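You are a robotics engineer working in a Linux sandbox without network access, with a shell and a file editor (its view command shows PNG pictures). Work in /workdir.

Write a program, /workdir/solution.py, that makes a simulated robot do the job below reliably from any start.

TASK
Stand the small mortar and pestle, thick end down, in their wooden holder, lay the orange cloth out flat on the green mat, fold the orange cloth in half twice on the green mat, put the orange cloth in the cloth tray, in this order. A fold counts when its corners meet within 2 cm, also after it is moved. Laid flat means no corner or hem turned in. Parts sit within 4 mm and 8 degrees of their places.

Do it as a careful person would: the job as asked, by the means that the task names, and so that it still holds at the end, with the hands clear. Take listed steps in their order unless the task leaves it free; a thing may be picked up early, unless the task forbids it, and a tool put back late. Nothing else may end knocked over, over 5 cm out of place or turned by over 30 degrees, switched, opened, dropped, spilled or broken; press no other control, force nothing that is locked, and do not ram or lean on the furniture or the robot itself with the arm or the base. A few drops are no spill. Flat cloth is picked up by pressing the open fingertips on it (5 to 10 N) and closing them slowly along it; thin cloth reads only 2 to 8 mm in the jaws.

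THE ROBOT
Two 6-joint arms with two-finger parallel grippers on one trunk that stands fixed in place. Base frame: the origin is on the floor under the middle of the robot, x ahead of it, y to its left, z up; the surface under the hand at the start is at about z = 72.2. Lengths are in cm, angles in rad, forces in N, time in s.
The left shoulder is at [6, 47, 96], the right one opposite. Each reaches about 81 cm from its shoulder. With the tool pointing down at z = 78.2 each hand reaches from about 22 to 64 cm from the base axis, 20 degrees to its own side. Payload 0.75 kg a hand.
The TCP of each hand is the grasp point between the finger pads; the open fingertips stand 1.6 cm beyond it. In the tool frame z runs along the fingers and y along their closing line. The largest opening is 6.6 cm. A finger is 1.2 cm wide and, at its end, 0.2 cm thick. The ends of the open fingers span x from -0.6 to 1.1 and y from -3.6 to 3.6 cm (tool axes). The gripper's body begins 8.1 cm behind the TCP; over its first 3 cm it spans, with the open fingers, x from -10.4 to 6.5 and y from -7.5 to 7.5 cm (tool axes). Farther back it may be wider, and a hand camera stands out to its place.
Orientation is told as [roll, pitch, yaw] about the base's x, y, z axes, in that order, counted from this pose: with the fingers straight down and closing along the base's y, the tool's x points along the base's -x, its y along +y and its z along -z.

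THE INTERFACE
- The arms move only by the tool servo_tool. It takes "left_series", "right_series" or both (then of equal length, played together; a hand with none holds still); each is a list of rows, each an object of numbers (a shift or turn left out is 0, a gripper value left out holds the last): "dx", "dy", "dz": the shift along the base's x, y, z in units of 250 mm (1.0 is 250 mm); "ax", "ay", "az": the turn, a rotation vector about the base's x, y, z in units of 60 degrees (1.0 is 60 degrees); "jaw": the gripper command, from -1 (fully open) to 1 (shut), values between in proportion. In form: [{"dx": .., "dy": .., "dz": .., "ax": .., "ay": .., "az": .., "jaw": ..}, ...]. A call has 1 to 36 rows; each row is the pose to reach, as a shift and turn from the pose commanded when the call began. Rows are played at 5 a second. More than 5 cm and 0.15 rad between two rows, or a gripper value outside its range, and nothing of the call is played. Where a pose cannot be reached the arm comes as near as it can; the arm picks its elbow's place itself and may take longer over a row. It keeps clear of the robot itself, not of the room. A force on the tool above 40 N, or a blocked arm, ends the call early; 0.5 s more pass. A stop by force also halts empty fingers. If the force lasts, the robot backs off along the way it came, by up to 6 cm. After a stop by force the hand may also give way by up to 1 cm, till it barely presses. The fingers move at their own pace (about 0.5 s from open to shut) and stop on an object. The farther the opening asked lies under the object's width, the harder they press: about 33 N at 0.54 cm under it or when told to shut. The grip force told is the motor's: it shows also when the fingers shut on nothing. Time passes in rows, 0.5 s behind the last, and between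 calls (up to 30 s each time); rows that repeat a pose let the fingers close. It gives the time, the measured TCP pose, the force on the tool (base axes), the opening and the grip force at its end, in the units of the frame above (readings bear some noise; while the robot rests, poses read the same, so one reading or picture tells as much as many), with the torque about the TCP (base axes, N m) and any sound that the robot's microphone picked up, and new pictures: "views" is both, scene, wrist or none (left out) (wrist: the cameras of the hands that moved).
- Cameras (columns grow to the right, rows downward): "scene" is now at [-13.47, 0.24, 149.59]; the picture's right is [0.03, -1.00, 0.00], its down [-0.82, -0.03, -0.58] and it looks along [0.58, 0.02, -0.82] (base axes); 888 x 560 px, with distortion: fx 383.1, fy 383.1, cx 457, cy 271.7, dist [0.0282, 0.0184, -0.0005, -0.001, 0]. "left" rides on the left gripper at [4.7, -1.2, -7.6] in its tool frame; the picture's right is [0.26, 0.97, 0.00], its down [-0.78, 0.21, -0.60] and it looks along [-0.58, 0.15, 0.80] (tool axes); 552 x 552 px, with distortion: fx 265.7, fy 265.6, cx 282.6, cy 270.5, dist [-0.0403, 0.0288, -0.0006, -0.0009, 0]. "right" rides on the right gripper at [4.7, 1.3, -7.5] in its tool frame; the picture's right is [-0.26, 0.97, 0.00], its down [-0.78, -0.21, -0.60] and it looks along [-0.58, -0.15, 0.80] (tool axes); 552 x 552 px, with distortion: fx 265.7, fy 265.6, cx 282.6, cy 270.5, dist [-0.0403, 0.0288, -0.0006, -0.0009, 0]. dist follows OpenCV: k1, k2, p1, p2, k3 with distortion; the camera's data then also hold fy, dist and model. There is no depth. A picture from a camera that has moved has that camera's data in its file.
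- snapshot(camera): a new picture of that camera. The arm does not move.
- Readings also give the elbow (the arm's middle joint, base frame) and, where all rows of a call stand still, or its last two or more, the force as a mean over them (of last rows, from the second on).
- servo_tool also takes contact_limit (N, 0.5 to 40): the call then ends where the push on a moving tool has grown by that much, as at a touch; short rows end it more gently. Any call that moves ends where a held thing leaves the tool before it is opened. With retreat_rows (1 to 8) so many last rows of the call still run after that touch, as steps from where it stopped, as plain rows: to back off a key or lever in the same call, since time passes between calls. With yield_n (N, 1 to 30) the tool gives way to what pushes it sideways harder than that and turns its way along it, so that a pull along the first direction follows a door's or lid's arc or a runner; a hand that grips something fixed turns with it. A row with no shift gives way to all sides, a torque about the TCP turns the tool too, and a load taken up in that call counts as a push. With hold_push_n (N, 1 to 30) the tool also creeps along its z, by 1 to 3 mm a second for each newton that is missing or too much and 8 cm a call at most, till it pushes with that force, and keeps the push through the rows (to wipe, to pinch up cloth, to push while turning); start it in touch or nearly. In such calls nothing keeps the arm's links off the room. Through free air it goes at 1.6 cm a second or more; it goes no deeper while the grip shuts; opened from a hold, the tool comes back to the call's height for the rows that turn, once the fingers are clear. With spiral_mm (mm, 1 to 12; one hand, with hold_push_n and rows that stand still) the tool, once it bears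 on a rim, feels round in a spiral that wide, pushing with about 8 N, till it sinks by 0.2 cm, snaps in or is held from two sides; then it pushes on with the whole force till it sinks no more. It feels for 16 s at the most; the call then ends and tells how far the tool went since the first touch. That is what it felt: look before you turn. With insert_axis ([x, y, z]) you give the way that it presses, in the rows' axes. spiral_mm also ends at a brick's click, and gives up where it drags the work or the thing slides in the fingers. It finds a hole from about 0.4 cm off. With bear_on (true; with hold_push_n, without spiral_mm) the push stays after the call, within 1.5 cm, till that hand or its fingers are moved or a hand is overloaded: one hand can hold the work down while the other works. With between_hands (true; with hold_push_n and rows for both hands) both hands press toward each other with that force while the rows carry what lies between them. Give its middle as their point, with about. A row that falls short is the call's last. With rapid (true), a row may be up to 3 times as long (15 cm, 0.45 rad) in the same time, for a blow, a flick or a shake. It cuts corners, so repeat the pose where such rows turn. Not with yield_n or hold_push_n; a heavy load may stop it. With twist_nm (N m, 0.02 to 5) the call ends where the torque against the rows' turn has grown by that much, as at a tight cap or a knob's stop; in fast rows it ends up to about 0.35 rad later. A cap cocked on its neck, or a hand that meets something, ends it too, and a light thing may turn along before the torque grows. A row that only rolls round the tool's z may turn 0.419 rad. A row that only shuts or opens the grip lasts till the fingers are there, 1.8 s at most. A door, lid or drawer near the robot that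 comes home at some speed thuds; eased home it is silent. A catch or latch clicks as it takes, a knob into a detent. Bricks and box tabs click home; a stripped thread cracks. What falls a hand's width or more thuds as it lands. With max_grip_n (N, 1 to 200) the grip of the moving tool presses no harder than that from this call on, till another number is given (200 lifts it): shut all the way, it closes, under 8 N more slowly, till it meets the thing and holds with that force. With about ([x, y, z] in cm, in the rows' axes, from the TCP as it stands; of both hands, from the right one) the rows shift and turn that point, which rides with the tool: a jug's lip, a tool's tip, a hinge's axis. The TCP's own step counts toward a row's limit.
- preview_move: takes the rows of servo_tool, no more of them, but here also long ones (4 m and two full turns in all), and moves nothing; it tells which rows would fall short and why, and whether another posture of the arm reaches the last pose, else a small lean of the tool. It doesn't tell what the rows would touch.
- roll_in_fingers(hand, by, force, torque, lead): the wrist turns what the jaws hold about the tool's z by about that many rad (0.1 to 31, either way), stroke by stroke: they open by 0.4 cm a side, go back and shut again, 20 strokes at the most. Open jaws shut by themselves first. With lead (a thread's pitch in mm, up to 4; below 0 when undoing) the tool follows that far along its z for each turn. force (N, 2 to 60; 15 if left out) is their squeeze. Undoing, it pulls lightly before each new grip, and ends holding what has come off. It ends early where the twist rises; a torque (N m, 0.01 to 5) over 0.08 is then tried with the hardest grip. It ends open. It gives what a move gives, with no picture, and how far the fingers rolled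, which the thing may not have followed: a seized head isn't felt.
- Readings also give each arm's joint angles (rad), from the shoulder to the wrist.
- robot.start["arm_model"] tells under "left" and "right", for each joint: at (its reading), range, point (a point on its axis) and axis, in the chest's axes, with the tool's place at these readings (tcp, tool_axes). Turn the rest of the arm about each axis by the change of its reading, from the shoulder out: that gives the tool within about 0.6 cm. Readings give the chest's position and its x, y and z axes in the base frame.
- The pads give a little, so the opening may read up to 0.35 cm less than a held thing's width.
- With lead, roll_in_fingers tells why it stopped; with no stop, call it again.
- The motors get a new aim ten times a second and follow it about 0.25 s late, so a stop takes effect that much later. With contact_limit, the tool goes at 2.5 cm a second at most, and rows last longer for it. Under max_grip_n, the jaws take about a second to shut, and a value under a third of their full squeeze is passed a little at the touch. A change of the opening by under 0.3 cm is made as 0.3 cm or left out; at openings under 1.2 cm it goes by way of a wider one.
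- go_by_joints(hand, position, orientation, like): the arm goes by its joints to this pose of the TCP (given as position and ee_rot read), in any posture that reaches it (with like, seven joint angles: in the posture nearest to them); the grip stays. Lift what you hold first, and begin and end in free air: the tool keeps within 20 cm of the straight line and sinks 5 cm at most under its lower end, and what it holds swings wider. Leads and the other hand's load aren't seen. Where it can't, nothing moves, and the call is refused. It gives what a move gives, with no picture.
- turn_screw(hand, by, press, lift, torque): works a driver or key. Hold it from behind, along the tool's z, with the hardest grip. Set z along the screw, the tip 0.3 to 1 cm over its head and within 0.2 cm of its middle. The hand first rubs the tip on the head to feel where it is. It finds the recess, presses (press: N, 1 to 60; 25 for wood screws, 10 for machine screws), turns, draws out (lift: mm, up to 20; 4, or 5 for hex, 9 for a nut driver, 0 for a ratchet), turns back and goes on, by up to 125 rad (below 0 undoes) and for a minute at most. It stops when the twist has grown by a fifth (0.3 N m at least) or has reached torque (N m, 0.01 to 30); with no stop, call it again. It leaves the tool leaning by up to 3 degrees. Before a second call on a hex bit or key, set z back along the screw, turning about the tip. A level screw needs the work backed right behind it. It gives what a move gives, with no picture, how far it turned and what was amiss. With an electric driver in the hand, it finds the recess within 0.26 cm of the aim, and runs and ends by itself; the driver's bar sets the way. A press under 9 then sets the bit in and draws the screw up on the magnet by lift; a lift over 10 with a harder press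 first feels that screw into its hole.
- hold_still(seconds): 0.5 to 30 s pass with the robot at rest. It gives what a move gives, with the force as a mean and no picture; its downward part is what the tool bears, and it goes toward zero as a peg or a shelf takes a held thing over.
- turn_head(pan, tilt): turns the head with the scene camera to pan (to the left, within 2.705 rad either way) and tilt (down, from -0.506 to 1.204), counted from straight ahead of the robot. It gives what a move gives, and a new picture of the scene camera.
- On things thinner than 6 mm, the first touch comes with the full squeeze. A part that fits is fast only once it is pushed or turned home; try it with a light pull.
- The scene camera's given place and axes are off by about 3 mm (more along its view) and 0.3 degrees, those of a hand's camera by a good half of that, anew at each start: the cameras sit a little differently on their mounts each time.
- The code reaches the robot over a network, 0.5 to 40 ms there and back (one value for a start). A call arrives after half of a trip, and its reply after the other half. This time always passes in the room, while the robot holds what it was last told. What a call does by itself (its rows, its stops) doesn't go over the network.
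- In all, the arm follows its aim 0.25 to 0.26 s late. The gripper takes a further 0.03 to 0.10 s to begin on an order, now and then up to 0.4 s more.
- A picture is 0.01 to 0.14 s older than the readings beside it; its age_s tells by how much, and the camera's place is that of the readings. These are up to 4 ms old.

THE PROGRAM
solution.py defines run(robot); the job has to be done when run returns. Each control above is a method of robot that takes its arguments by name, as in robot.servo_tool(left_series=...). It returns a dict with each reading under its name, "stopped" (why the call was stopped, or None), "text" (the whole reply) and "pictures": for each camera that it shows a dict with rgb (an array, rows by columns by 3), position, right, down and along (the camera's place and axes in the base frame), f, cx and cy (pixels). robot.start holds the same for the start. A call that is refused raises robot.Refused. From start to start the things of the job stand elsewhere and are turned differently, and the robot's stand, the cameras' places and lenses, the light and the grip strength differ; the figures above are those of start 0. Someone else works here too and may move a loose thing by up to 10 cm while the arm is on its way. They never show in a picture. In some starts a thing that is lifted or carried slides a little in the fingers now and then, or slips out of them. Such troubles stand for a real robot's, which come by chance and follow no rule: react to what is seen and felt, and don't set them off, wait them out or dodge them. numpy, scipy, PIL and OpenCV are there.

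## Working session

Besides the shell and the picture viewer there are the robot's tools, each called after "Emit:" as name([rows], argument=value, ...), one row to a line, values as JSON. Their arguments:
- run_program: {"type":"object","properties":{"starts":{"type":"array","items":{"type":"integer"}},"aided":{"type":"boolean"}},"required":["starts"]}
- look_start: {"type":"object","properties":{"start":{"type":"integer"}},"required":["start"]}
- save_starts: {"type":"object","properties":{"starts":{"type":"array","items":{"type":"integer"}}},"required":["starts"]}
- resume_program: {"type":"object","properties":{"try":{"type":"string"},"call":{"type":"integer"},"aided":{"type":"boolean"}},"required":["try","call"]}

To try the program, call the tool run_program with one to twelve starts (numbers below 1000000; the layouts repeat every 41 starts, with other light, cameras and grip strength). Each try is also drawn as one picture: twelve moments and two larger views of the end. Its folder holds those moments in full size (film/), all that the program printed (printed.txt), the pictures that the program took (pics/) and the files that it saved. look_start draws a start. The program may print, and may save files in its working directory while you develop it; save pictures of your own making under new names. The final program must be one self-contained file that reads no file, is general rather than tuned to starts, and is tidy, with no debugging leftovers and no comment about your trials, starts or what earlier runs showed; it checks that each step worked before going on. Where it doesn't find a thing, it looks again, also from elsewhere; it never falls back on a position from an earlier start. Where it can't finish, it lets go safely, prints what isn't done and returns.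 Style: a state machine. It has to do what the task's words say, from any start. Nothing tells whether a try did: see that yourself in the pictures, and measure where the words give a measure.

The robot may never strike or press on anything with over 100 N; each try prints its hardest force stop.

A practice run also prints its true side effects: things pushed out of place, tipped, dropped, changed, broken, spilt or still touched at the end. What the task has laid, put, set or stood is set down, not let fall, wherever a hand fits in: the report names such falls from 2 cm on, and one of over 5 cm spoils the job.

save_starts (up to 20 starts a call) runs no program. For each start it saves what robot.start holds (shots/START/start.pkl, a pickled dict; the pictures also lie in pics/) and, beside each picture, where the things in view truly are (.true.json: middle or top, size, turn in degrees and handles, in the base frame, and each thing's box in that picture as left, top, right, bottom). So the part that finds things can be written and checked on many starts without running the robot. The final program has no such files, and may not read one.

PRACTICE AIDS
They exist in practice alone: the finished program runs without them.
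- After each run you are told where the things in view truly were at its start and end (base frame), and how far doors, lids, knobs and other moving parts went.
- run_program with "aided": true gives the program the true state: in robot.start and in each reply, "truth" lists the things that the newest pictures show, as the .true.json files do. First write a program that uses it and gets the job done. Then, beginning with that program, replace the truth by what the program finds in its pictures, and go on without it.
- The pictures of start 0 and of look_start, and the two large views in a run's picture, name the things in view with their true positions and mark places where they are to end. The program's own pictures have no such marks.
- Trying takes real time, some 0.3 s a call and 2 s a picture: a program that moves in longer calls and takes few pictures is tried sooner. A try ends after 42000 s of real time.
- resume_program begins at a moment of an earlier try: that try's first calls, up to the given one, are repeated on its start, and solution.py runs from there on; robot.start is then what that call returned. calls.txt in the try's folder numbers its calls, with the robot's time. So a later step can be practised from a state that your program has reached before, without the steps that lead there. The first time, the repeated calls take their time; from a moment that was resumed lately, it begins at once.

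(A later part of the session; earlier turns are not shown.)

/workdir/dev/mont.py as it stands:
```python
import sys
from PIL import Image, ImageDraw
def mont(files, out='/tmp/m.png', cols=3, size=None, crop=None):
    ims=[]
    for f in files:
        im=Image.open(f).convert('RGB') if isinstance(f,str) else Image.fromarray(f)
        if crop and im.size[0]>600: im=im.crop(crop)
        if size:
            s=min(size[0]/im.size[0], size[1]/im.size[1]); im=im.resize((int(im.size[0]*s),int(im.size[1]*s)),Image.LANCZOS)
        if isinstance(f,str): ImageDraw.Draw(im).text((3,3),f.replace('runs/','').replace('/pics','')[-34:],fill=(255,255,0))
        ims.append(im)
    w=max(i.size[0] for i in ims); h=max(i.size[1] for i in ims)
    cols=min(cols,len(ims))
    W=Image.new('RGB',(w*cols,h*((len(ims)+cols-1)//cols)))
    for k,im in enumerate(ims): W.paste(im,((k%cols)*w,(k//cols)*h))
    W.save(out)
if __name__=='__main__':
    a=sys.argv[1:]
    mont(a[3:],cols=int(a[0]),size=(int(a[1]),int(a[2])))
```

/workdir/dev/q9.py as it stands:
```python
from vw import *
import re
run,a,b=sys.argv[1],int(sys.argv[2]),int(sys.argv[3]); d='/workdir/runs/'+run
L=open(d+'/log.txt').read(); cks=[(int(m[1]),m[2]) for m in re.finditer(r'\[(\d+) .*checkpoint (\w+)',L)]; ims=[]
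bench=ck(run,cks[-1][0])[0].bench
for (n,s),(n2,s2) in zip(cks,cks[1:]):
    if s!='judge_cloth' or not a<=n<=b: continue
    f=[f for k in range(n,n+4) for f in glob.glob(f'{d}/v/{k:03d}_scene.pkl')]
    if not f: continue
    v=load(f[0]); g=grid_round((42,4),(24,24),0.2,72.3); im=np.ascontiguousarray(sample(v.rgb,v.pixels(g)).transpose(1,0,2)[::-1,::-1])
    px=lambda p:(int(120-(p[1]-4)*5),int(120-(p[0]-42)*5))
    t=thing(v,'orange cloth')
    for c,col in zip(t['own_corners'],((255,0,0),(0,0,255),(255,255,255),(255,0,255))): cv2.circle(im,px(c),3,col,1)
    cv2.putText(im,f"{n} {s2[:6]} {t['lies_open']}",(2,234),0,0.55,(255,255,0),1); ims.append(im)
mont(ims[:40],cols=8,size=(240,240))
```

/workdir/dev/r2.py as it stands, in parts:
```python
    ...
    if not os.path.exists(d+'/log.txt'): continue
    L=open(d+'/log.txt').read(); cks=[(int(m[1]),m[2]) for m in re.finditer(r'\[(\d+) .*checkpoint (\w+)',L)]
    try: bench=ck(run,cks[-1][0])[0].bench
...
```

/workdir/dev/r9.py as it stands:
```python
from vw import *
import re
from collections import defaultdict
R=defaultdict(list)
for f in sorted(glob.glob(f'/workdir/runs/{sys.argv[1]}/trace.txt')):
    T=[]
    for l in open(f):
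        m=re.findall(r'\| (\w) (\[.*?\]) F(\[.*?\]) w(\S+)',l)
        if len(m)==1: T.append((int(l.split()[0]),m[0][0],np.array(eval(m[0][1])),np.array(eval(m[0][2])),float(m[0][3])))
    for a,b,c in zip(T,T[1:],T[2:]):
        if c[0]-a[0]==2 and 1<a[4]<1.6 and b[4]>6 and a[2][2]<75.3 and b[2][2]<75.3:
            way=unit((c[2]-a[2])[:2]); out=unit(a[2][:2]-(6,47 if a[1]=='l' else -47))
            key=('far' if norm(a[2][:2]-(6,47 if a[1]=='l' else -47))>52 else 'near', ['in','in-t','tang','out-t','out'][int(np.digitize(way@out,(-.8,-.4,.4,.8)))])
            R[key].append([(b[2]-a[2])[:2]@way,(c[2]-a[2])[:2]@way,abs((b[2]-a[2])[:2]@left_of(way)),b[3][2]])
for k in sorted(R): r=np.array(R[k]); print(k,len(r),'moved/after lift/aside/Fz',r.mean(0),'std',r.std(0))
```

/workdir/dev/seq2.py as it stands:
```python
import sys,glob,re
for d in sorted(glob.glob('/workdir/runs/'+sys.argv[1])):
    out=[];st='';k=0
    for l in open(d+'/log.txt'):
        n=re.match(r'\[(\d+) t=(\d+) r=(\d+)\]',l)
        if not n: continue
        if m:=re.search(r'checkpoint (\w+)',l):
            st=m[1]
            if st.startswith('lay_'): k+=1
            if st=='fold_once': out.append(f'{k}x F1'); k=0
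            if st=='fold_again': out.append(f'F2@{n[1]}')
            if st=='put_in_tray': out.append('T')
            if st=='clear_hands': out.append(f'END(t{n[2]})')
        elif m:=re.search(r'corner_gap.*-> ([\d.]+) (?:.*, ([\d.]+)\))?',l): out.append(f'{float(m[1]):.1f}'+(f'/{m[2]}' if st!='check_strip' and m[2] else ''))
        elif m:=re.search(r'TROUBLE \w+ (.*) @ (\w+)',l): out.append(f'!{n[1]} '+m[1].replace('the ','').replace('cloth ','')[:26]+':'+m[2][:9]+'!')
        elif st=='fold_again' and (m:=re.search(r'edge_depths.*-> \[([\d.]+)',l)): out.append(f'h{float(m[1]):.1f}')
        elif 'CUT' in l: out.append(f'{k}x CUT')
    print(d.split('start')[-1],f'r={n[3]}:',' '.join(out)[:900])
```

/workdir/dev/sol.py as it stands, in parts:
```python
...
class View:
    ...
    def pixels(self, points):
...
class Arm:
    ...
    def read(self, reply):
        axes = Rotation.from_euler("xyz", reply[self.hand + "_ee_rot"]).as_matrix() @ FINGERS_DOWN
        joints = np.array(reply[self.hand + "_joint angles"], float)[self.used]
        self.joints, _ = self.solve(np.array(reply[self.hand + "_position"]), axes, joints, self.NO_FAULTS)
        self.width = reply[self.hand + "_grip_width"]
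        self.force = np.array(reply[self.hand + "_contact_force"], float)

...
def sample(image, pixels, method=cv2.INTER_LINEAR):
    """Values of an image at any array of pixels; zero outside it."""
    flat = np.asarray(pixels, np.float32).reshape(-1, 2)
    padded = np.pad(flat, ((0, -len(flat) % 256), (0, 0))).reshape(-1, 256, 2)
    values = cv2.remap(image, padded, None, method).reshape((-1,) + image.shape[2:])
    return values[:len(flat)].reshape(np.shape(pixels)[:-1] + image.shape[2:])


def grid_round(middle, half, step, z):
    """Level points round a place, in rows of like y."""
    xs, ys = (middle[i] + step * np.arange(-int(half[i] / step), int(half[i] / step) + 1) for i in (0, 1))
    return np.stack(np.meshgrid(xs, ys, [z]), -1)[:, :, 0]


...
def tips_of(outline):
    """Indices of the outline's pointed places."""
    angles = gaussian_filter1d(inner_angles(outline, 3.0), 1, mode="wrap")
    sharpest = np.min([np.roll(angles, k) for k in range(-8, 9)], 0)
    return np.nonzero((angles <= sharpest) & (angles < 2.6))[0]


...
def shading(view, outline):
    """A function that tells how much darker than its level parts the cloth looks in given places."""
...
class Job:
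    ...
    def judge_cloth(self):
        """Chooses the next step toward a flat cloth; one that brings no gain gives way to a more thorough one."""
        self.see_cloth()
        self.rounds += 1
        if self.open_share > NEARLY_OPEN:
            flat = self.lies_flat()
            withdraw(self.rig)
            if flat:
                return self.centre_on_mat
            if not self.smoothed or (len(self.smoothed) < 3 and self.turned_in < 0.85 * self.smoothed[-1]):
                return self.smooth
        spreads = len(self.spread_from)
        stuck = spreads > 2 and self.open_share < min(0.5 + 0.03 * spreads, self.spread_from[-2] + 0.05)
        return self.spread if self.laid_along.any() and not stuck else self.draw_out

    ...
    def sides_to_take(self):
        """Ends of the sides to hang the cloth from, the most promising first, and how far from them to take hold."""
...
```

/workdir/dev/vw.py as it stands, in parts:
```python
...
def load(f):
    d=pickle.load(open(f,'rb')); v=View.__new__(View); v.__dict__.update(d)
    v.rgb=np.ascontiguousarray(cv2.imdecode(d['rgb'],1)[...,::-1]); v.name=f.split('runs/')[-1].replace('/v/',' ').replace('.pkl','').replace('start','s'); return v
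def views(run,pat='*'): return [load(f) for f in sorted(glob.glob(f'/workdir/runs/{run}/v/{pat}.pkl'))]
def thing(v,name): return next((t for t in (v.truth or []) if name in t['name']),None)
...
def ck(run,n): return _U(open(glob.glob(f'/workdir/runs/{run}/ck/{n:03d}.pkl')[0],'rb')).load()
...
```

Emit:
run_program(starts=[188,189,190,191,192,193,208,209,210,211,212,213], aided=true)

```text
start 188: the program ran to its end; ended at 1059 s after 674 calls; force stops 0; side effects: none; picture: runs/110_start188/film.png
truly, at the start (base frame, cm): small cream mortar middle [26.5, 34.6, 73.7], turned -98.0 degrees; small cream pestle middle [31.6, 43.9, 75.5], turned 171.0 degrees; orange cloth middle [44.3, 43.6, 74.3], its own corners [[50.4, 43.7, 72.6], [44.3, 34.5, 72.1], [38.8, 43.2, 73.4], [43.5, 56.9, 72.1]], 20% lying open; green mat top [41.5, 8.0, 72.2], turned -90.0 degrees; cloth tray top [45.0, -24.5, 72.4], turned -90.0 degrees; wooden mortar holder middle [28.0, -23.5, 73.7], turned -90.0 degrees; cloth tray middle [45.0, -24.5, 73.2], turned -90.0 degrees
truly, at the end (base frame, cm): small cream mortar middle [28.0, -18.9, 74.5], turned -105.0 degrees; small cream pestle middle [28.0, -28.0, 76.3], turned 177.0 degrees; orange cloth middle [45.2, -24.3, 72.8], its own corners [[38.5, -15.9, 73.4], [38.1, -16.9, 73.0], [38.5, -16.6, 73.1], [38.6, -15.7, 73.3]], 26% lying open; green mat top [41.5, 8.0, 72.2], turned -90.0 degrees; cloth tray top [45.0, -24.5, 72.4], turned -90.0 degrees; wooden mortar holder middle [27.9, -23.2, 73.7], turned -90.0 degrees; cloth tray middle [45.0, -24.5, 73.2], turned -90.0 degrees

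start 189: the program ran to its end; ended at 1166 s after 659 calls; force stops 0; side effects: none; picture: runs/110_start189/film.png
truly, at the start (base frame, cm): small cream mortar middle [22.4, 32.0, 73.7], turned -85.0 degrees; small cream pestle middle [27.9, 29.2, 75.5], turned 91.0 degrees; orange cloth middle [40.1, 38.3, 74.0], its own corners [[45.6, 35.0, 72.1], [37.1, 31.1, 72.1], [50.0, 36.7, 74.7], [42.9, 52.0, 72.1]], 27% lying open; green mat top [36.5, 3.0, 72.2], turned -90.0 degrees; cloth tray top [40.0, -29.5, 72.4], turned -90.0 degrees; wooden mortar holder middle [23.0, -28.5, 73.7], turned -90.0 degrees; cloth tray middle [40.0, -29.5, 73.2], turned -90.0 degrees
truly, at the end (base frame, cm): small cream mortar middle [23.2, -24.1, 74.5], turned -90.0 degrees; small cream pestle middle [23.0, -33.2, 76.3], turned 91.0 degrees; orange cloth middle [40.3, 1.7, 72.5], its own corners [[24.0, 16.4, 72.6], [54.0, 16.5, 74.2], [56.8, -12.7, 72.1], [25.9, -13.9, 73.0]], 95% lying open; green mat top [36.5, 3.0, 72.2], turned -90.0 degrees; cloth tray top [40.0, -29.5, 72.4], turned -90.0 degrees; wooden mortar holder middle [23.1, -28.4, 73.7], turned -90.0 degrees; cloth tray middle [40.0, -29.5, 73.2], turned -90.0 degrees

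start 190: the program ran to its end; ended at 1189 s after 682 calls; force stops 0; side effects: none; picture: runs/110_start190/film.png
truly, at the start (base frame, cm): small cream mortar middle [30.4, 38.4, 73.7], turned -175.0 degrees; small cream pestle middle [36.5, 48.8, 75.5], turned 119.0 degrees; orange cloth middle [45.7, 37.7, 74.0], its own corners [[51.0, 32.7, 72.9], [42.3, 31.0, 72.1], [45.5, 35.7, 80.7], [52.6, 50.1, 72.1]], 24% lying open; green mat top [41.5, 3.0, 72.2], turned -90.0 degrees; cloth tray top [45.0, -29.5, 72.4], turned -90.0 degrees; wooden mortar holder middle [28.0, -28.5, 73.7], turned -90.0 degrees
truly, at the end (base frame, cm): small cream mortar middle [27.9, -24.4, 74.5], turned -178.0 degrees; small cream pestle middle [27.8, -33.4, 76.3], turned 121.0 degrees; orange cloth middle [39.0, 2.6, 72.4], its own corners [[22.9, -12.4, 72.5], [24.9, 17.6, 72.3], [55.1, 17.7, 73.0], [54.1, -13.5, 72.3]], 99% lying open; green mat top [41.5, 3.0, 72.2], turned -90.0 degrees; cloth tray top [45.0, -29.5, 72.4], turned -90.0 degrees; wooden mortar holder middle [27.8, -28.6, 73.7], turned -90.0 degrees; cloth tray middle [45.0, -29.5, 73.2], turned -90.0 degrees

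start 191: the program ran to its end; ended at 1194 s after 766 calls; force stops 0; side effects: none; picture: runs/110_start191/film.png
truly, at the start (base frame, cm): small cream mortar middle [29.4, 37.3, 73.7], turned -62.0 degrees; small cream pestle middle [24.2, 47.9, 75.5], turned 59.0 degrees; orange cloth middle [46.8, 40.9, 74.4], its own corners [[53.6, 37.8, 72.6], [46.1, 33.1, 72.1], [43.5, 36.6, 76.5], [49.0, 53.4, 72.1]], 20% lying open; green mat top [41.5, 8.0, 72.2], turned -90.0 degrees; cloth tray top [45.0, -24.5, 72.4], turned -90.0 degrees; wooden mortar holder middle [28.0, -23.5, 73.7], turned -90.0 degrees; cloth tray middle [45.0, -24.5, 73.2], turned -90.0 degrees
truly, at the end (base frame, cm): small cream mortar middle [28.0, -19.5, 74.5], turned -61.0 degrees; small cream pestle middle [27.9, -28.5, 76.3], turned 60.0 degrees; orange cloth middle [46.8, 15.2, 73.2], its own corners [[38.4, -2.3, 75.1], [50.6, 17.1, 73.4], [50.9, 36.6, 72.2], [47.4, 14.7, 72.6]], 43% lying open; green mat top [41.5, 8.0, 72.2], turned -90.0 degrees; cloth tray top [45.0, -24.5, 72.4], turned -90.0 degrees; wooden mortar holder middle [28.0, -23.6, 73.7], turned -90.0 degrees; cloth tray middle [45.0, -24.5, 73.2], turned -90.0 degrees

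start 192: the program ran to its end; ended at 1322 s after 766 calls; force stops 0; side effects: none; picture: runs/110_start192/film.png
truly, at the start (base frame, cm): small cream mortar middle [24.0, 21.6, 73.7], turned 74.0 degrees; small cream pestle middle [30.7, 38.6, 75.5], turned -105.0 degrees; orange cloth middle [41.3, 28.0, 74.2], its own corners [[47.6, 24.4, 72.1], [39.8, 19.8, 72.1], [38.5, 30.0, 77.9], [43.3, 41.9, 72.1]], 22% lying open; green mat top [36.5, -7.0, 72.2], turned -90.0 degrees; cloth tray top [40.0, -39.5, 72.4], turned -90.0 degrees; cloth tray middle [40.0, -39.5, 73.2], turned -90.0 degrees; leaflet middle [71.1, -4.0, 85.3], turned 90.0 degrees; wooden mortar holder middle [23.0, -38.5, 73.7], turned -90.0 degrees
truly, at the end (base frame, cm): small cream mortar middle [23.4, -34.3, 74.5], turned 68.0 degrees; small cream pestle middle [23.0, -43.3, 76.3], turned -108.0 degrees; orange cloth middle [40.3, -39.0, 72.8], its own corners [[33.4, -30.4, 73.3], [34.1, -30.7, 73.7], [33.7, -32.1, 73.7], [33.3, -30.5, 73.1]], 26% lying open; green mat top [36.5, -7.0, 72.2], turned -90.0 degrees; cloth tray top [40.0, -39.5, 72.4], turned -90.0 degrees; wooden mortar holder middle [23.1, -38.5, 73.7], turned -92.0 degrees; cloth tray middle [40.0, -39.5, 73.2], turned -90.0 degrees

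start 193: the program ran to its end; ended at 1079 s after 616 calls; force stops 0; side effects: none; picture: runs/110_start193/film.png
truly, at the start (base frame, cm): small cream mortar middle [30.8, 37.9, 73.7], turned -80.0 degrees; small cream pestle middle [25.8, 45.3, 75.5], turned -67.0 degrees; orange cloth middle [44.9, 42.1, 74.1], its own corners [[51.0, 38.2, 72.1], [42.0, 34.8, 72.1], [40.7, 42.4, 78.9], [50.4, 54.6, 72.2]], 21% lying open; green mat top [41.5, 8.0, 72.2], turned -90.0 degrees; cloth tray top [45.0, -24.5, 72.4], turned -90.0 degrees; wooden mortar holder middle [28.0, -23.5, 73.7], turned -90.0 degrees; cloth tray middle [45.0, -24.5, 73.2], turned -90.0 degrees
truly, at the end (base frame, cm): small cream mortar middle [28.1, -19.0, 74.5], turned -80.0 degrees; small cream pestle middle [28.1, -27.9, 76.3], turned -66.0 degrees; orange cloth middle [44.5, 18.1, 73.3], its own corners [[46.8, 24.5, 72.3], [39.1, 4.7, 73.1], [44.8, 8.8, 73.3], [47.4, 34.7, 73.4]], 48% lying open; green mat top [41.5, 8.0, 72.2], turned -90.0 degrees; cloth tray top [45.0, -24.5, 72.4], turned -90.0 degrees; wooden mortar holder middle [28.1, -23.2, 73.7], turned -90.0 degrees; cloth tray middle [45.0, -24.5, 73.2], turned -90.0 degrees

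start 208: the program ran to its end; ended at 1292 s after 737 calls; force stops 0; side effects: none; picture: runs/110_start208/film.png
truly, at the start (base frame, cm): small cream mortar middle [28.4, 29.6, 73.7], turned -89.0 degrees; small cream pestle middle [23.9, 39.4, 75.5], turned 176.0 degrees; orange cloth middle [39.2, 35.7, 73.8], its own corners [[44.5, 31.4, 72.1], [35.0, 28.9, 72.1], [39.9, 28.5, 78.1], [44.3, 47.7, 72.1]], 26% lying open; green mat top [36.5, 3.0, 72.2], turned -90.0 degrees; cloth tray top [40.0, -29.5, 72.4], turned -90.0 degrees; wooden mortar holder middle [23.0, -28.5, 73.7], turned -90.0 degrees; cloth tray middle [40.0, -29.5, 73.2], turned -90.0 degrees
truly, at the end (base frame, cm): small cream mortar middle [22.9, -24.4, 74.5], turned -91.0 degrees; small cream pestle middle [22.9, -33.4, 76.3], turned 177.0 degrees; orange cloth middle [33.7, 2.0, 72.6], its own corners [[39.8, 10.0, 72.3], [39.5, 9.9, 72.5], [42.1, 9.2, 72.3], [41.9, 9.0, 72.8]], 26% lying open; green mat top [36.5, 3.0, 72.2], turned -90.0 degrees; cloth tray top [40.0, -29.5, 72.4], turned -90.0 degrees; wooden mortar holder middle [22.8, -28.7, 73.7], turned -90.0 degrees; cloth tray middle [40.0, -29.5, 73.2], turned -90.0 degrees

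start 209: the program ran to its end; ended at 1133 s after 669 calls; force stops 0; side effects: none; picture: runs/110_start209/film.png
truly, at the start (base frame, cm): small cream mortar middle [26.1, 21.5, 73.7], turned -74.0 degrees; small cream pestle middle [25.9, 34.0, 75.5], turned -40.0 degrees; orange cloth middle [39.8, 30.0, 74.7], its own corners [[46.4, 27.0, 72.1], [39.9, 20.6, 72.2], [38.6, 25.5, 78.8], [38.2, 43.9, 72.1]], 18% lying open; green mat top [36.5, -7.0, 72.2], turned -90.0 degrees; cloth tray top [40.0, -39.5, 72.4], turned -90.0 degrees
truly, at the end (base frame, cm): small cream mortar middle [23.0, -34.4, 74.5], turned -73.0 degrees; small cream pestle middle [23.1, -43.4, 76.3], turned -32.0 degrees; orange cloth middle [37.4, -8.7, 72.4], its own corners [[21.4, 6.8, 72.6], [23.5, -23.2, 72.3], [53.1, -23.9, 73.0], [53.1, 7.2, 72.3]], 98% lying open; green mat top [36.5, -7.0, 72.2], turned -90.0 degrees; cloth tray top [40.0, -39.5, 72.4], turned -90.0 degrees; wooden mortar holder middle [23.0, -38.6, 73.7], turned -90.0 degrees; cloth tray middle [40.0, -39.5, 73.2], turned -90.0 degrees

start 210: the program ran to its end; ended at 873 s after 529 calls; force stops 0; side effects: none; picture: runs/110_start210/film.png
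truly, at the start (base frame, cm): small cream mortar middle [25.4, 21.0, 73.7], turned -96.0 degrees; small cream pestle middle [25.1, 28.3, 75.5], turned -97.0 degrees; orange cloth middle [40.5, 25.7, 73.9], its own corners [[45.3, 21.0, 72.3], [36.0, 20.7, 72.1], [41.4, 18.0, 77.3], [47.0, 36.7, 72.1]], 27% lying open; green mat top [36.5, -7.0, 72.2], turned -90.0 degrees; cloth tray top [40.0, -39.5, 72.4], turned -90.0 degrees; leaflet middle [71.1, -4.0, 85.3], turned 90.0 degrees; cloth tray middle [40.0, -39.5, 73.2], turned -90.0 degrees; wooden mortar holder middle [23.0, -38.5, 73.7], turned -90.0 degrees
truly, at the end (base frame, cm): small cream mortar middle [23.3, -34.3, 74.5], turned -96.0 degrees; small cream pestle middle [23.1, -43.2, 76.3], turned -95.0 degrees; orange cloth middle [40.0, -39.0, 72.9], its own corners [[33.1, -31.5, 73.1], [32.6, -31.4, 72.9], [32.3, -31.4, 72.7], [32.7, -32.2, 73.8]], 26% lying open; green mat top [36.5, -7.0, 72.2], turned -90.0 degrees; cloth tray top [40.0, -39.5, 72.4], turned -90.0 degrees; wooden mortar holder middle [23.2, -38.5, 73.7], turned -91.0 degrees; cloth tray middle [40.0, -39.5, 73.2], turned -90.0 degrees

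start 211: the program ran to its end; ended at 1215 s after 699 calls; force stops 1, the hardest at 40 N; side effects: none; picture: runs/110_start211/film.png
truly, at the start (base frame, cm): small cream mortar middle [33.3, 34.3, 73.7], turned -107.0 degrees; small cream pestle middle [25.7, 46.7, 75.5], turned 114.0 degrees; orange cloth middle [46.1, 40.1, 74.2], its own corners [[52.3, 38.0, 72.2], [44.3, 33.7, 72.1], [43.5, 42.2, 75.4], [45.5, 54.4, 72.1]], 21% lying open; green mat top [41.5, 8.0, 72.2], turned -90.0 degrees; cloth tray top [45.0, -24.5, 72.4], turned -90.0 degrees; wooden mortar holder middle [28.0, -23.5, 73.7], turned -90.0 degrees; cloth tray middle [45.0, -24.5, 73.2], turned -90.0 degrees
truly, at the end (base frame, cm): small cream mortar middle [28.2, -19.1, 74.5], turned -104.0 degrees; small cream pestle middle [28.0, -28.2, 76.3], turned 119.0 degrees; orange cloth middle [45.1, -25.9, 72.8], its own corners [[37.2, -19.1, 72.7], [37.4, -18.5, 72.7], [37.4, -19.1, 73.3], [36.8, -18.9, 72.5]], 26% lying open; green mat top [41.5, 8.0, 72.2], turned -90.0 degrees; cloth tray top [45.0, -24.5, 72.4], turned -90.0 degrees; wooden mortar holder middle [28.1, -23.3, 73.7], turned -90.0 degrees; cloth tray middle [45.0, -24.5, 73.2], turned -90.0 degrees

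start 212: the program ran to its end; ended at 1009 s after 591 calls; force stops 0; side effects: none; picture: runs/110_start212/film.png
truly, at the start (base frame, cm): small cream mortar middle [26.0, 38.3, 73.7], turned -70.0 degrees; small cream pestle middle [26.4, 50.8, 75.5], turned -6.0 degrees; orange cloth middle [48.7, 43.8, 74.2], its own corners [[54.7, 39.8, 72.1], [46.8, 34.9, 72.1], [44.1, 41.0, 77.0], [53.9, 55.8, 72.1]], 22% lying open; green mat top [41.5, 8.0, 72.2], turned -90.0 degrees; cloth tray top [45.0, -24.5, 72.4], turned -90.0 degrees; wooden mortar holder middle [28.0, -23.5, 73.7], turned -90.0 degrees; cloth tray middle [45.0, -24.5, 73.2], turned -90.0 degrees
truly, at the end (base frame, cm): small cream mortar middle [28.0, -19.0, 74.5], turned -69.0 degrees; small cream pestle middle [28.1, -28.1, 76.3], turned -5.0 degrees; orange cloth middle [45.7, -24.7, 72.8], its own corners [[38.6, -16.8, 73.1], [38.3, -16.9, 73.0], [38.1, -17.2, 72.5], [38.4, -17.6, 73.9]], 25% lying open; green mat top [41.5, 8.0, 72.2], turned -90.0 degrees; cloth tray top [45.0, -24.5, 72.4], turned -90.0 degrees; wooden mortar holder middle [28.0, -23.4, 73.7], turned -90.0 degrees; cloth tray middle [45.0, -24.5, 73.2], turned -90.0 degrees

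start 213: the program ran to its end; ended at 1243 s after 705 calls; force stops 0; side effects: none; picture: runs/110_start213/film.png
truly, at the start (base frame, cm): small cream mortar middle [32.5, 35.2, 73.7], turned -96.0 degrees; small cream pestle middle [27.6, 46.5, 75.5], turned 39.0 degrees; orange cloth middle [47.3, 43.9, 74.1], its own corners [[53.7, 40.7, 72.5], [46.0, 34.6, 72.1], [45.0, 45.0, 78.5], [51.3, 57.1, 72.2]], 22% lying open; green mat top [41.5, 8.0, 72.2], turned -90.0 degrees; cloth tray top [45.0, -24.5, 72.4], turned -90.0 degrees; wooden mortar holder middle [28.0, -23.5, 73.7], turned -90.0 degrees; cloth tray middle [45.0, -24.5, 73.2], turned -90.0 degrees
truly, at the end (base frame, cm): small cream mortar middle [28.3, -18.9, 74.5], turned -91.0 degrees; small cream pestle middle [28.3, -27.8, 76.3], turned 38.0 degrees; orange cloth middle [45.8, 15.8, 73.0], its own corners [[48.7, 37.6, 72.8], [36.1, 17.6, 72.3], [43.4, -2.6, 72.3], [40.2, 10.5, 72.3]], 46% lying open; green mat top [41.5, 8.0, 72.2], turned -90.0 degrees; cloth tray top [45.0, -24.5, 72.4], turned -90.0 degrees; wooden mortar holder middle [28.4, -23.1, 73.7], turned -90.0 degrees; cloth tray middle [45.0, -24.5, 73.2], turned -90.0 degrees
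```

```bash
cd /workdir; python3 dev/seq2.py '110*'; grep -h TAUT runs/110_start19[0-1]/log.txt | cut -c1-230 | sed 's/t=.*\] TAUT//; s/, /,/g' | head -34; grep -h STOPPED runs/110*/log.txt | grep -v "left the" | cut -c1-200
```

```text
188 r=3227: !79 mortar is not where it was:seat_piec! 3x F1 0.8 0.8 F2@337 h2.3 !365 layers of slid apart:fold_agai! 5x F1 0.7 1.9 1x F1 1.2 1.0 F2@574 h0.3 0.9/1.5 0.4/1.5 T 1.1/1.3 END(t1056)
189 r=3706: 4x F1 0.3 0.8 F2@314 h0.3 0.7/0.8 0.9/0.8 T 0.5/0.5 END(t622) !526 a hand fell short:smooth! 9x CUT
190 r=3608: 7x F1 0.8 1.1 F2@380 h0.3 1.0/0.9 1.2/0.9 T 0.7/0.7 END(t768) 6x CUT
191 r=3602: !217 fingers did not get round :relay_pie! 3x F1 1.0 0.9 F2@488 h0.7 1.4/1.4 0.8/1.4 T 0.5/1.0 END(t812) 9x CUT
192 r=4041: !77 mortar is not where it was:seat_piec! 3x F1 0.8 1.4 F2@311 h0.4 1.9/2.0 2x F1 0.9 1.2 F2@452 h0.3 1.6/1.5 6x F1 1.2 0.6 F2@672 h0.0 1.4/1.2 1.2/1.2 T 2.5/1.8 0x CUT
193 r=3610: !243 is not where it was:spread! 6x F1 1.5 0.9 F2@344 h0.0 1.4/0.9 1.9/0.9 T 0.9/0.8 END(t715) !453 there is no room to take c:spread! !569 fingers do not get hold of:spread! 8x CUT
208 r=3927: !42 mortar is not where it was:relay_pie! 11x F1 0.7 0.6 F2@545 h1.2 1.8/2.0 2x F1 1.0 1.0 F2@684 h0.2 2.2/2.7 0x CUT
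209 r=3420: 3x F1 0.8 1.0 F2@340 h0.5 0.9/0.8 0.8/0.8 T 1.5/1.1 END(t651)
210 r=2784: 5x F1 2.0 3x F1 0.7 1.1 F2@430 h0.4 1.2/1.1 1.1/1.1 T 1.6/1.4 END(t870)
211 r=3595: !43 mortar is not where it was:relay_pie! 7x F1 1.4 1.0 F2@433 h3.2 !465 layers of slid apart:fold_agai! 4x F1 1.2 0.9 F2@603 h0.2 0.9/0.8 0.3/0.8 T 0.9/1.0 END(t1211)
212 r=3096: 6x F1 2.7 1x F1 1.1 3.0 1x F1 0.7 0.9 F2@494 h0.0 1.0/1.3 0.6/1.3 T 1.4/1.5 END(t1006)
213 r=3801: !75 mortar is not where it was:seat_piec! !355 is not where it was:spread! 8x F1 1.9 3x F1 1.6 1.4 F2@661 h0.4 !695 one layer of was left behi:fold_agai! 1x CUT
[210  26.1 31.4 [(-0.06,7),(0.01,9),(-0.06,9),(-0.0,9),(-0.13,7),(-0.12,2)] [0.37,0.18]
[232  13.0 16.1 [(0.1,11),(0.19,11),(0.45,11),(1.06,14),(0.2,-8)] [0.22,0.41]
[265  30.3 31.9 [(0.11,5),(0.08,10),(-0.05,0)] [0.26,0.3]
[286  15.7 17.9 [(0.11,11),(0.1,12),(0.69,13),(0.02,-8)] [0.15,0.26]
[317  19.7 28.6 [(0.53,14),(0.47,14),(0.44,12),(0.4,11),(0.58,11),(0.53,12),(0.56,11),(0.9,13),(1.62,15),(0.6,-7)] [0.18,0.18]
[534  10.8 18.6 [(0.55,13),(0.4,13),(0.28,12),(0.32,12),(0.44,12),(0.33,11),(0.83,12),(1.63,14),(0.56,-6)] [0.18,0.22]
[562  23.4 28.9 [(0.44,12),(0.51,12),(0.52,12),(0.54,12),(0.78,12),(1.39,14),(0.59,-8)] [0.18,0.26]
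[598  24.5 27.3 [(0.42,13),(0.4,12),(0.84,13),(1.65,15),(0.57,-9)] [0.22,0.18]
[393  11.7 23.4 [(0.28,13),(0.19,14),(0.12,12),(0.27,12),(0.33,13),(0.14,12),(0.26,12),(0.19,11),(0.3,12),(0.54,12),(0.97,12),(0.36,-6)] [0.19,0.25]
[428  12.6 25.2 [(0.55,13),(0.38,4),(0.53,13),(0.37,11),(0.58,12),(0.46,12),(0.49,11),(0.45,12),(0.48,10),(0.5,10),(0.36,10),(0.26,9)] [0.21,0.23]
[614  20.1 29.1 [(0.57,13),(0.47,12),(0.43,12),(0.47,11),(0.4,11),(0.45,11),(0.56,11),(1.03,12),(1.55,13),(0.61,-5)] [0.3,0.4]
[639  13.3 19.5 [(0.09,14),(0.14,14),(0.09,6),(0.23,12),(0.07,12),(0.55,13),(1.44,16),(0.32,-9)] [0.21,0.21]
[697  38.2 39.7 [(0.42,11),(0.42,12),(0.08,5)] [0.17,0.23]
[717  32.5 34.2 [(0.17,12),(0.12,12),(-0.07,-6)] [0.19,0.25]
[740  13.9 18.2 [(0.23,14),(0.14,12),(0.29,11),(0.45,13),(1.12,15),(0.41,-9)] [0.19,0.23]
[549 t=938 r=2833] STOPPED stopped in row 5 (right hand): the force on the tool passed its limit at 40 N (the readings are from after the stop); the commanded pose is now the measured one
```

```bash
cd /workdir/dev; cp /tmp/r2.pkl /tmp/r2_old.pkl; sed -i "s/if run\[:3\] not in(.*): continue/if run[:3] not in sys.argv[1:]: continue/" r2.py; python3 r2.py 110; python3 r8.py; python3 r3.py | grep soft; python3 r9.py '110*'; python3 q9.py 110_start208 0 480; cp /tmp/m.png /tmp/a.png;  python3 q9.py 110_start189 400 900; cp /tmp/m.png /tmp/b.png; python3 q9.py 110_start191 600 900; cp /tmp/m.png /tmp/c.png; python3 q9.py 110_start193 400 900; python3 - <<'E'
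import cv2,numpy as np
ims=[cv2.imread(f'/tmp/{n}.png') for n in 'abcm']; t=[]
for im in ims:
    for y in range(0,im.shape[0],240):
        for x in range(0,im.shape[1],240):
            c=im[y:y+240,x:x+240]
            if c.any(): t.append(cv2.resize(c,(174,174),interpolation=cv2.INTER_AREA))
    t.append(0*t[0])
while len(t)%11: t.append(0*t[0])
cv2.imwrite('/tmp/m.png',np.vstack([np.hstack(t[i:i+11]) for i in range(0,len(t),11)]))
E
```

```text
12 197
('corner', 'smooth') 32 dopen 0.000 lays to flat 0.8 {'corner': 17, 'FLAT': 12, 'hemS': 1, 'dark': 1, 'hemL': 1}
('corner', 'spread') 8 dopen -0.009 lays to flat 1.2 {'corner': 6, 'dark': 1, 'FLAT': 1}
('dark', 'smooth') 9 dopen 0.067 lays to flat 2.2 {'corner': 5, 'FLAT': 2, 'dark': 1, 'hemL': 1}
('dark', 'spread') 1 dopen 0.030 lays to flat 1.0 {'corner': 1}
('heap', 'draw') 36 dopen 0.076 lays to flat 5.6 {'heap': 36}
('heap', 'spread') 58 dopen 0.216 lays to flat 3.2 {'heap': 30, 's0.7': 6, 's0.6': 6, 'corner': 6, 'dark': 4, 'FLAT': 3, 's0.8': 3}
('hemL', 'draw') 1 dopen -0.490 lays to flat 4.0 {'heap': 1}
('hemS', 'spread') 1 dopen 0.000 lays to flat 2.0 {'corner': 1}
('s0.6', 'draw') 3 dopen -0.193 lays to flat 3.0 {'heap': 3}
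('s0.6', 'spread') 3 dopen 0.357 lays to flat 1.3 {'dark': 1, 'FLAT': 1, 'corner': 1}
('s0.7', 'draw') 1 dopen -0.320 lays to flat 0.0 {'heap': 1}
('s0.7', 'spread') 5 dopen 0.246 lays to flat 2.2 {'FLAT': 2, 'corner': 2, 'dark': 1}
('s0.8', 'draw') 1 dopen -0.530 lays to flat 0.0 {'heap': 1}
('s0.8', 'spread') 4 dopen 0.100 lays to flat 2.7 {'corner': 2, 'dark': 1, 's0.8': 1}
('flip', 'soft', 'C', 'held') 5 {'F': 3, 'T': 1, 'U': 1}
('flip', 'soft', 'C', 'trail') 2 {'F': 1, 'U': 1}
('flip', 'soft', 'F', 'held') 2 {'C': 1, 'F': 1}
('flip', 'soft', 'F', 'trail') 5 {'F': 4, 'T': 1}
('flip', 'soft', 'T', 'held') 1 {'U': 1}
('flip', 'soft', 'T', 'trail') 1 {'U': 1}
('flip', 'soft', 'U', 'held') 1 {'T': 1}
('flip', 'soft', 'U', 'trail') 1 {'T': 1}
('flip', 'soft', 'Ub', 'held') 1 {'C': 1}
('flip', 'soft', 'Ub', 'trail') 1 {'C': 1}
('iron', 'soft', 'C', '') 10 {'C': 7, 'F': 2, 'T': 1}
('iron', 'soft', 'F', '') 4 {'F': 4}
('iron', 'soft', 'T', '') 12 {'C': 7, 'F': 1, 'T': 3, 'Tb': 1}
('iron', 'soft', 'Tb', '') 1 {'U': 1}
('iron', 'soft', 'U', '') 12 {'F': 2, 'U': 9, 'Ub': 1}
('iron', 'soft', 'Ub', '') 8 {'C': 1, 'F': 1, 'U': 2, 'Ub': 4}
('first', 'soft', 'held') 24 {'C': 6, 'F': 11, 'T': 4, 'U': 1, 'Ub': 2}
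('first', 'soft', 'trail') 24 {'C': 3, 'F': 14, 'T': 2, 'U': 3, 'Ub': 2}
('far', 'in') 1 moved/after lift/aside/Fz [2.67 2.72 0.23 7.4 ] std [0. 0. 0. 0.]
('far', 'in-t') 8 moved/after lift/aside/Fz [2.38 2.86 0.23 7.69] std [0.09 0.19 0.14 0.78]
('far', 'out') 2 moved/after lift/aside/Fz [2.77 2.83 0.47 6.35] std [0.06 0.03 0.11 0.05]
('far', 'out-t') 9 moved/after lift/aside/Fz [2.62 2.85 0.69 7.16] std [0.21 0.11 0.18 0.78]
('far', 'tang') 32 moved/after lift/aside/Fz [2.39 2.73 0.56 7.25] std [0.18 0.11 0.19 0.77]
('near', 'in') 39 moved/after lift/aside/Fz [2.66 2.75 0.1  7.39] std [0.12 0.1  0.07 0.88]
('near', 'in-t') 5 moved/after lift/aside/Fz [2.51 2.78 0.32 7.16] std [0.1  0.08 0.16 0.56]
('near', 'out-t') 1 moved/after lift/aside/Fz [2.62 2.76 0.14 7.8 ] std [0. 0. 0. 0.]
('near', 'tang') 54 moved/after lift/aside/Fz [2.56 2.74 0.31 6.94] std [0.16 0.12 0.18 0.87]
```

View /tmp/m.png

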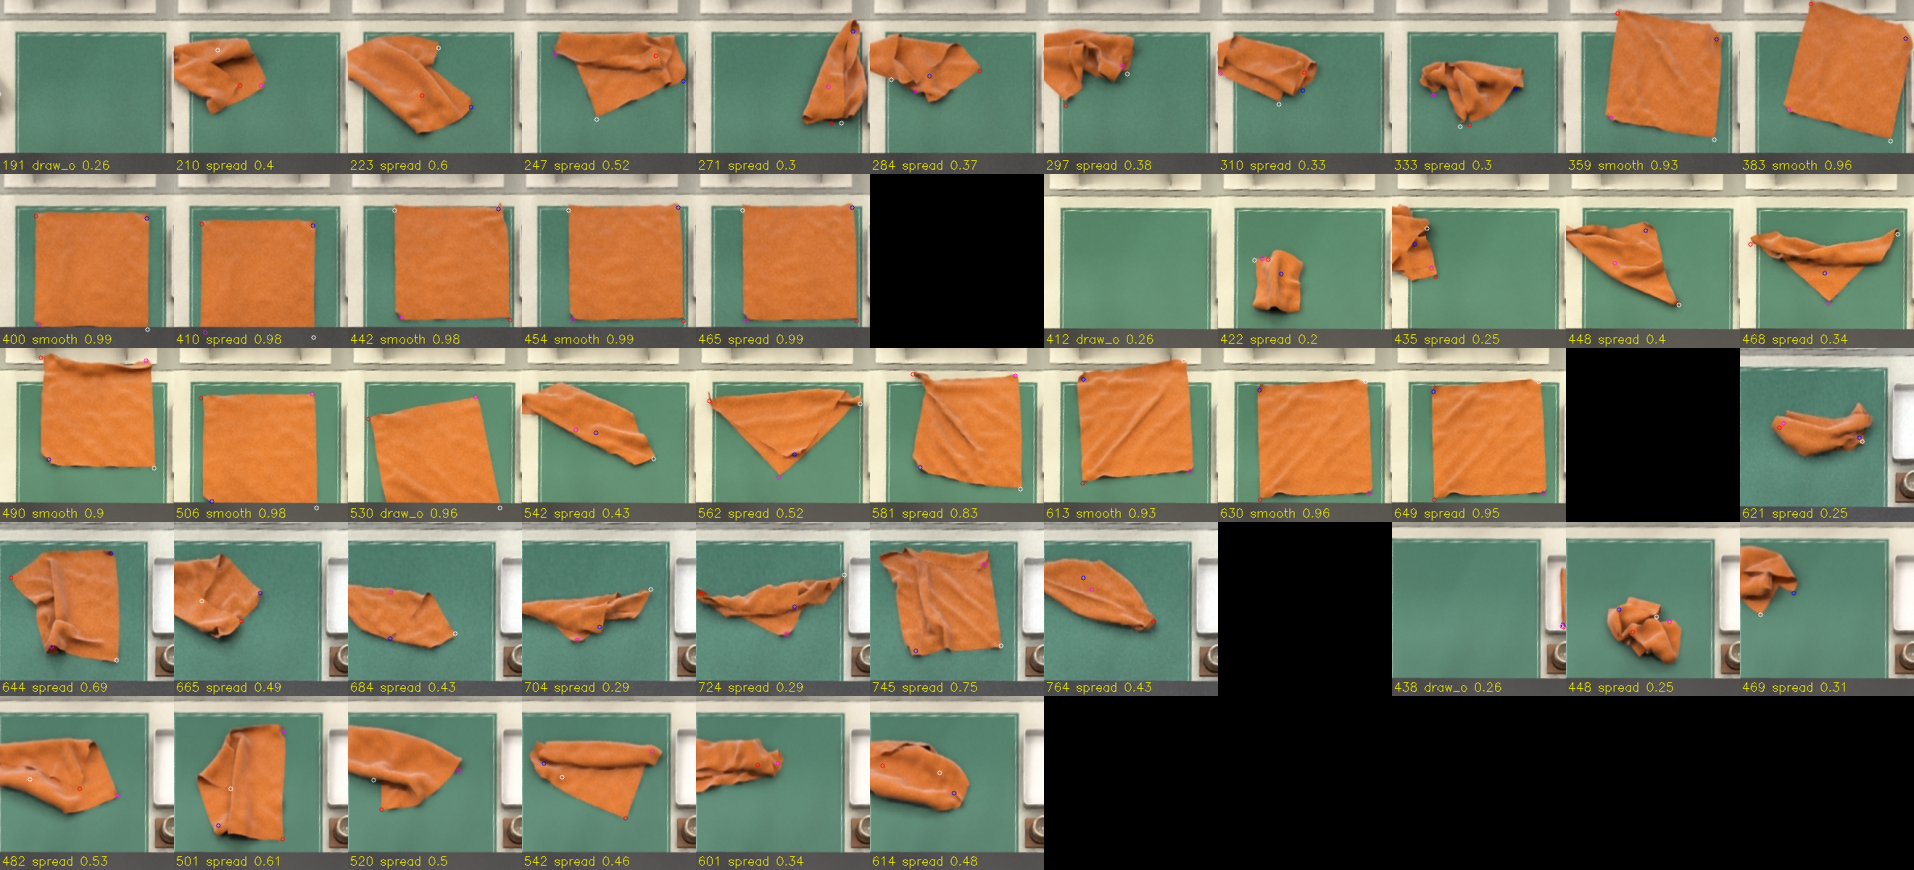

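```bash
cd /workdir/dev; cat > r13.py <<'E'
from vw import *
import re
ims=[]
for d in sorted(glob.glob('/workdir/runs/'+sys.argv[1])):
    run=d.split('/')[-1]; L=open(d+'/log.txt').read(); cks=[(int(m[1]),m[2]) for m in re.finditer(r'\[(\d+) .*checkpoint (\w+)',L)]
    for (n0,s0),(n,s),(n2,s2) in zip(cks,cks[1:],cks[2:]):
        if (s,s2)!=('spread','draw_out'): continue
        job=ck(run,n2)[0]
        if job.open_share<float(sys.argv[2]): continue
        v=load(f'{d}/v/{n2:03d}_scene.pkl'); g=grid_round((42,12),(32,32),0.2,72.3); im=np.ascontiguousarray(sample(v.rgb,v.pixels(g)).transpose(1,0,2)[::-1,::-1])
        px=lambda p:(int(160-(p[1]-12)*5),int(160-(p[0]-42)*5))
        job.shade=shading(v,job.outline)
        for i in tips_of(job.outline): cv2.circle(im,px(job.outline[i]),3,(255,255,255),1)
        for j,(e,ins) in enumerate(job.sides_to_take()): cv2.line(im,px(e[0]),px(e[1]),(0,0,255) if j==0 else (255,255,0),1)
        cv2.line(im,px((27,40)),px((27,-20)),(0,0,0),1); cv2.line(im,px((10,0)),px((70,0)),(0,0,0),1)
        cv2.putText(im,f"{run[9:]}@{n} {job.open_share:.2f} {s0[:6]}",(2,314),0,0.55,(255,255,0),1); ims.append(im)
mont(ims[:18],cols=6,size=(320,320))
E
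python3 r13.py '110*' 0.42; awk '$1>=544 && $1<=552' ../runs/110_start211/trace.txt | cut -c1-170; grep -E "^\[(54[0-9]|55[0-2]) " ../runs/110_start211/log.txt | cut -c1-200;  grep -E "^\[(52[4-7]) " ../runs/110_start189/log.txt | cut -c1-250; awk '$1>=523 && $1<=527' ../runs/110_start189/trace.txt | cut -c1-170
```

```text
544 servo_tool 929.7 | l [35.78, 17.83, 107.46] F[-5.4, 6.7, -4.7] w0.23 | r [36.57, -6.93, 107.63] F[-7.9, -9.5, -7.6] w0.2 
545 snapshot None scene
546 servo_tool 935.2 | l [55.06, 17.44, 75.0] F[-8.7, 5.4, 3.8] w0.23 | r [56.5, -7.0, 74.19] F[-11.8, -9.1, 7.0] w0.2 
547 snapshot None scene
548 servo_tool 936.1 | l [55.83, 17.76, 74.93] F[-10.5, 7.0, 3.1] w1.62 | r [57.63, -7.63, 74.69] F[-13.4, -11.7, 2.0] w1.6 
549 servo_tool 937.6 | l [58.35, 17.77, 74.4] F[9.8, -5.1, -3.6] w1.62 | r [59.58, -7.48, 74.12] F[6.4, 4.3, 0.5] w1.57 
550 servo_tool 942.2 | l [28.73, 43.96, 101.15] F[4.9, -1.9, 1.0] w1.62 | r [28.45, -43.05, 101.0] F[6.4, 1.8, -0.2] w1.6 
551 snapshot None scene
552 servo_tool 945.8 | l [32.59, 18.81, 77.39] F[0.3, -0.4, 3.4] w1.32 
[544 t=930 r=2798] TAUT 22.4 25.5 [(0.66, 12), (0.6, 13), (0.72, 12), (1.5, 14), (0.68, -8)] [0.23, 0.2]
[546 t=935 r=2823]   carry  -> None [('l', 0.23, (2, [2.8, -0.8, -0.5])), ('r', 0.2, (3, [-1.7, 1.1, 0.1]))]
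[549 t=938 r=2833] STOPPED stopped in row 5 (right hand): the force on the tool passed its limit at 40 N (the readings are from after the stop); the commanded pose is now the measured one
[549 t=938 r=2833] checkpoint judge_cloth
[551 t=942 r=2840] LOOK 975 [[31.35, 30.82, 31.66, 31.65], [-0.54, -0.15, -0.55, -2.28]] ([[26.9, -8.4, 72.7], [30.3, 22.7, 72.3], [59.4, 21.3, 73.0], [58.0, -9.3, 72.3]], 0.99, 73.7)
[551 t=942 r=2840]   tucks_of <495> <lambda> 0.37 -> [[[28.4, 22.74], [-0.68, 0.74], 2.28]] 
[551 t=942 r=2840] checkpoint smooth
[551 t=942 r=2840]   tucks_of <495> <lambda> 0.37 -> [[[28.4, 22.74], [-0.68, 0.74], 2.28]] 
[551 t=942 r=2840]   tucks_of <495> <lambda> 0.37 -> [[[28.4, 22.74], [-0.68, 0.74], 2.28]] 
[551 t=942 r=2841]   tucks_of <495> <lambda> 0.37 -> [[[28.4, 22.74], [-0.68, 0.74], 2.28]] 
[524 t=874 r=2898] TEXT right hand out of reach, approached as far as the arm can: row 12 (row 12: the arm would meet the robot's body; short by 0.2 cm and 0.0 rad)
[525 t=876 r=2906]   work_fingers  [1.3, 1.89, 2.48, 3.07, 3.66, 4.24, 4.83, 5.42, 6.01, 6.6] 3.0 -> None ([('r', 6.5, None)], [])
[526 t=877 r=2909] TEXT right hand out of reach, approached as far as the arm can: row 1 (row 1: the arm would meet the robot's body; short by 2.9 cm and 0.035 rad)
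[526 t=877 r=2909] TROUBLE Trouble a hand fell short @ smooth iron travel
[527 t=877 r=2910] checkpoint recover
523 servo_tool 871.4 | r [27.26, -0.95, 74.3] F[-4.6, -6.8, 4.5] w1.29 
524 servo_tool 874.3 | r [25.15, -1.32, 74.29] F[6.7, 6.5, 5.6] w5.87 
525 servo_tool 876.5 | r [25.15, -1.32, 74.29] F[6.4, 4.9, 6.5] w6.5 
526 servo_tool 877.2 | r [25.15, -1.32, 74.29] F[5.7, 5.1, 5.7] w6.5 
527 snapshot None scene
```

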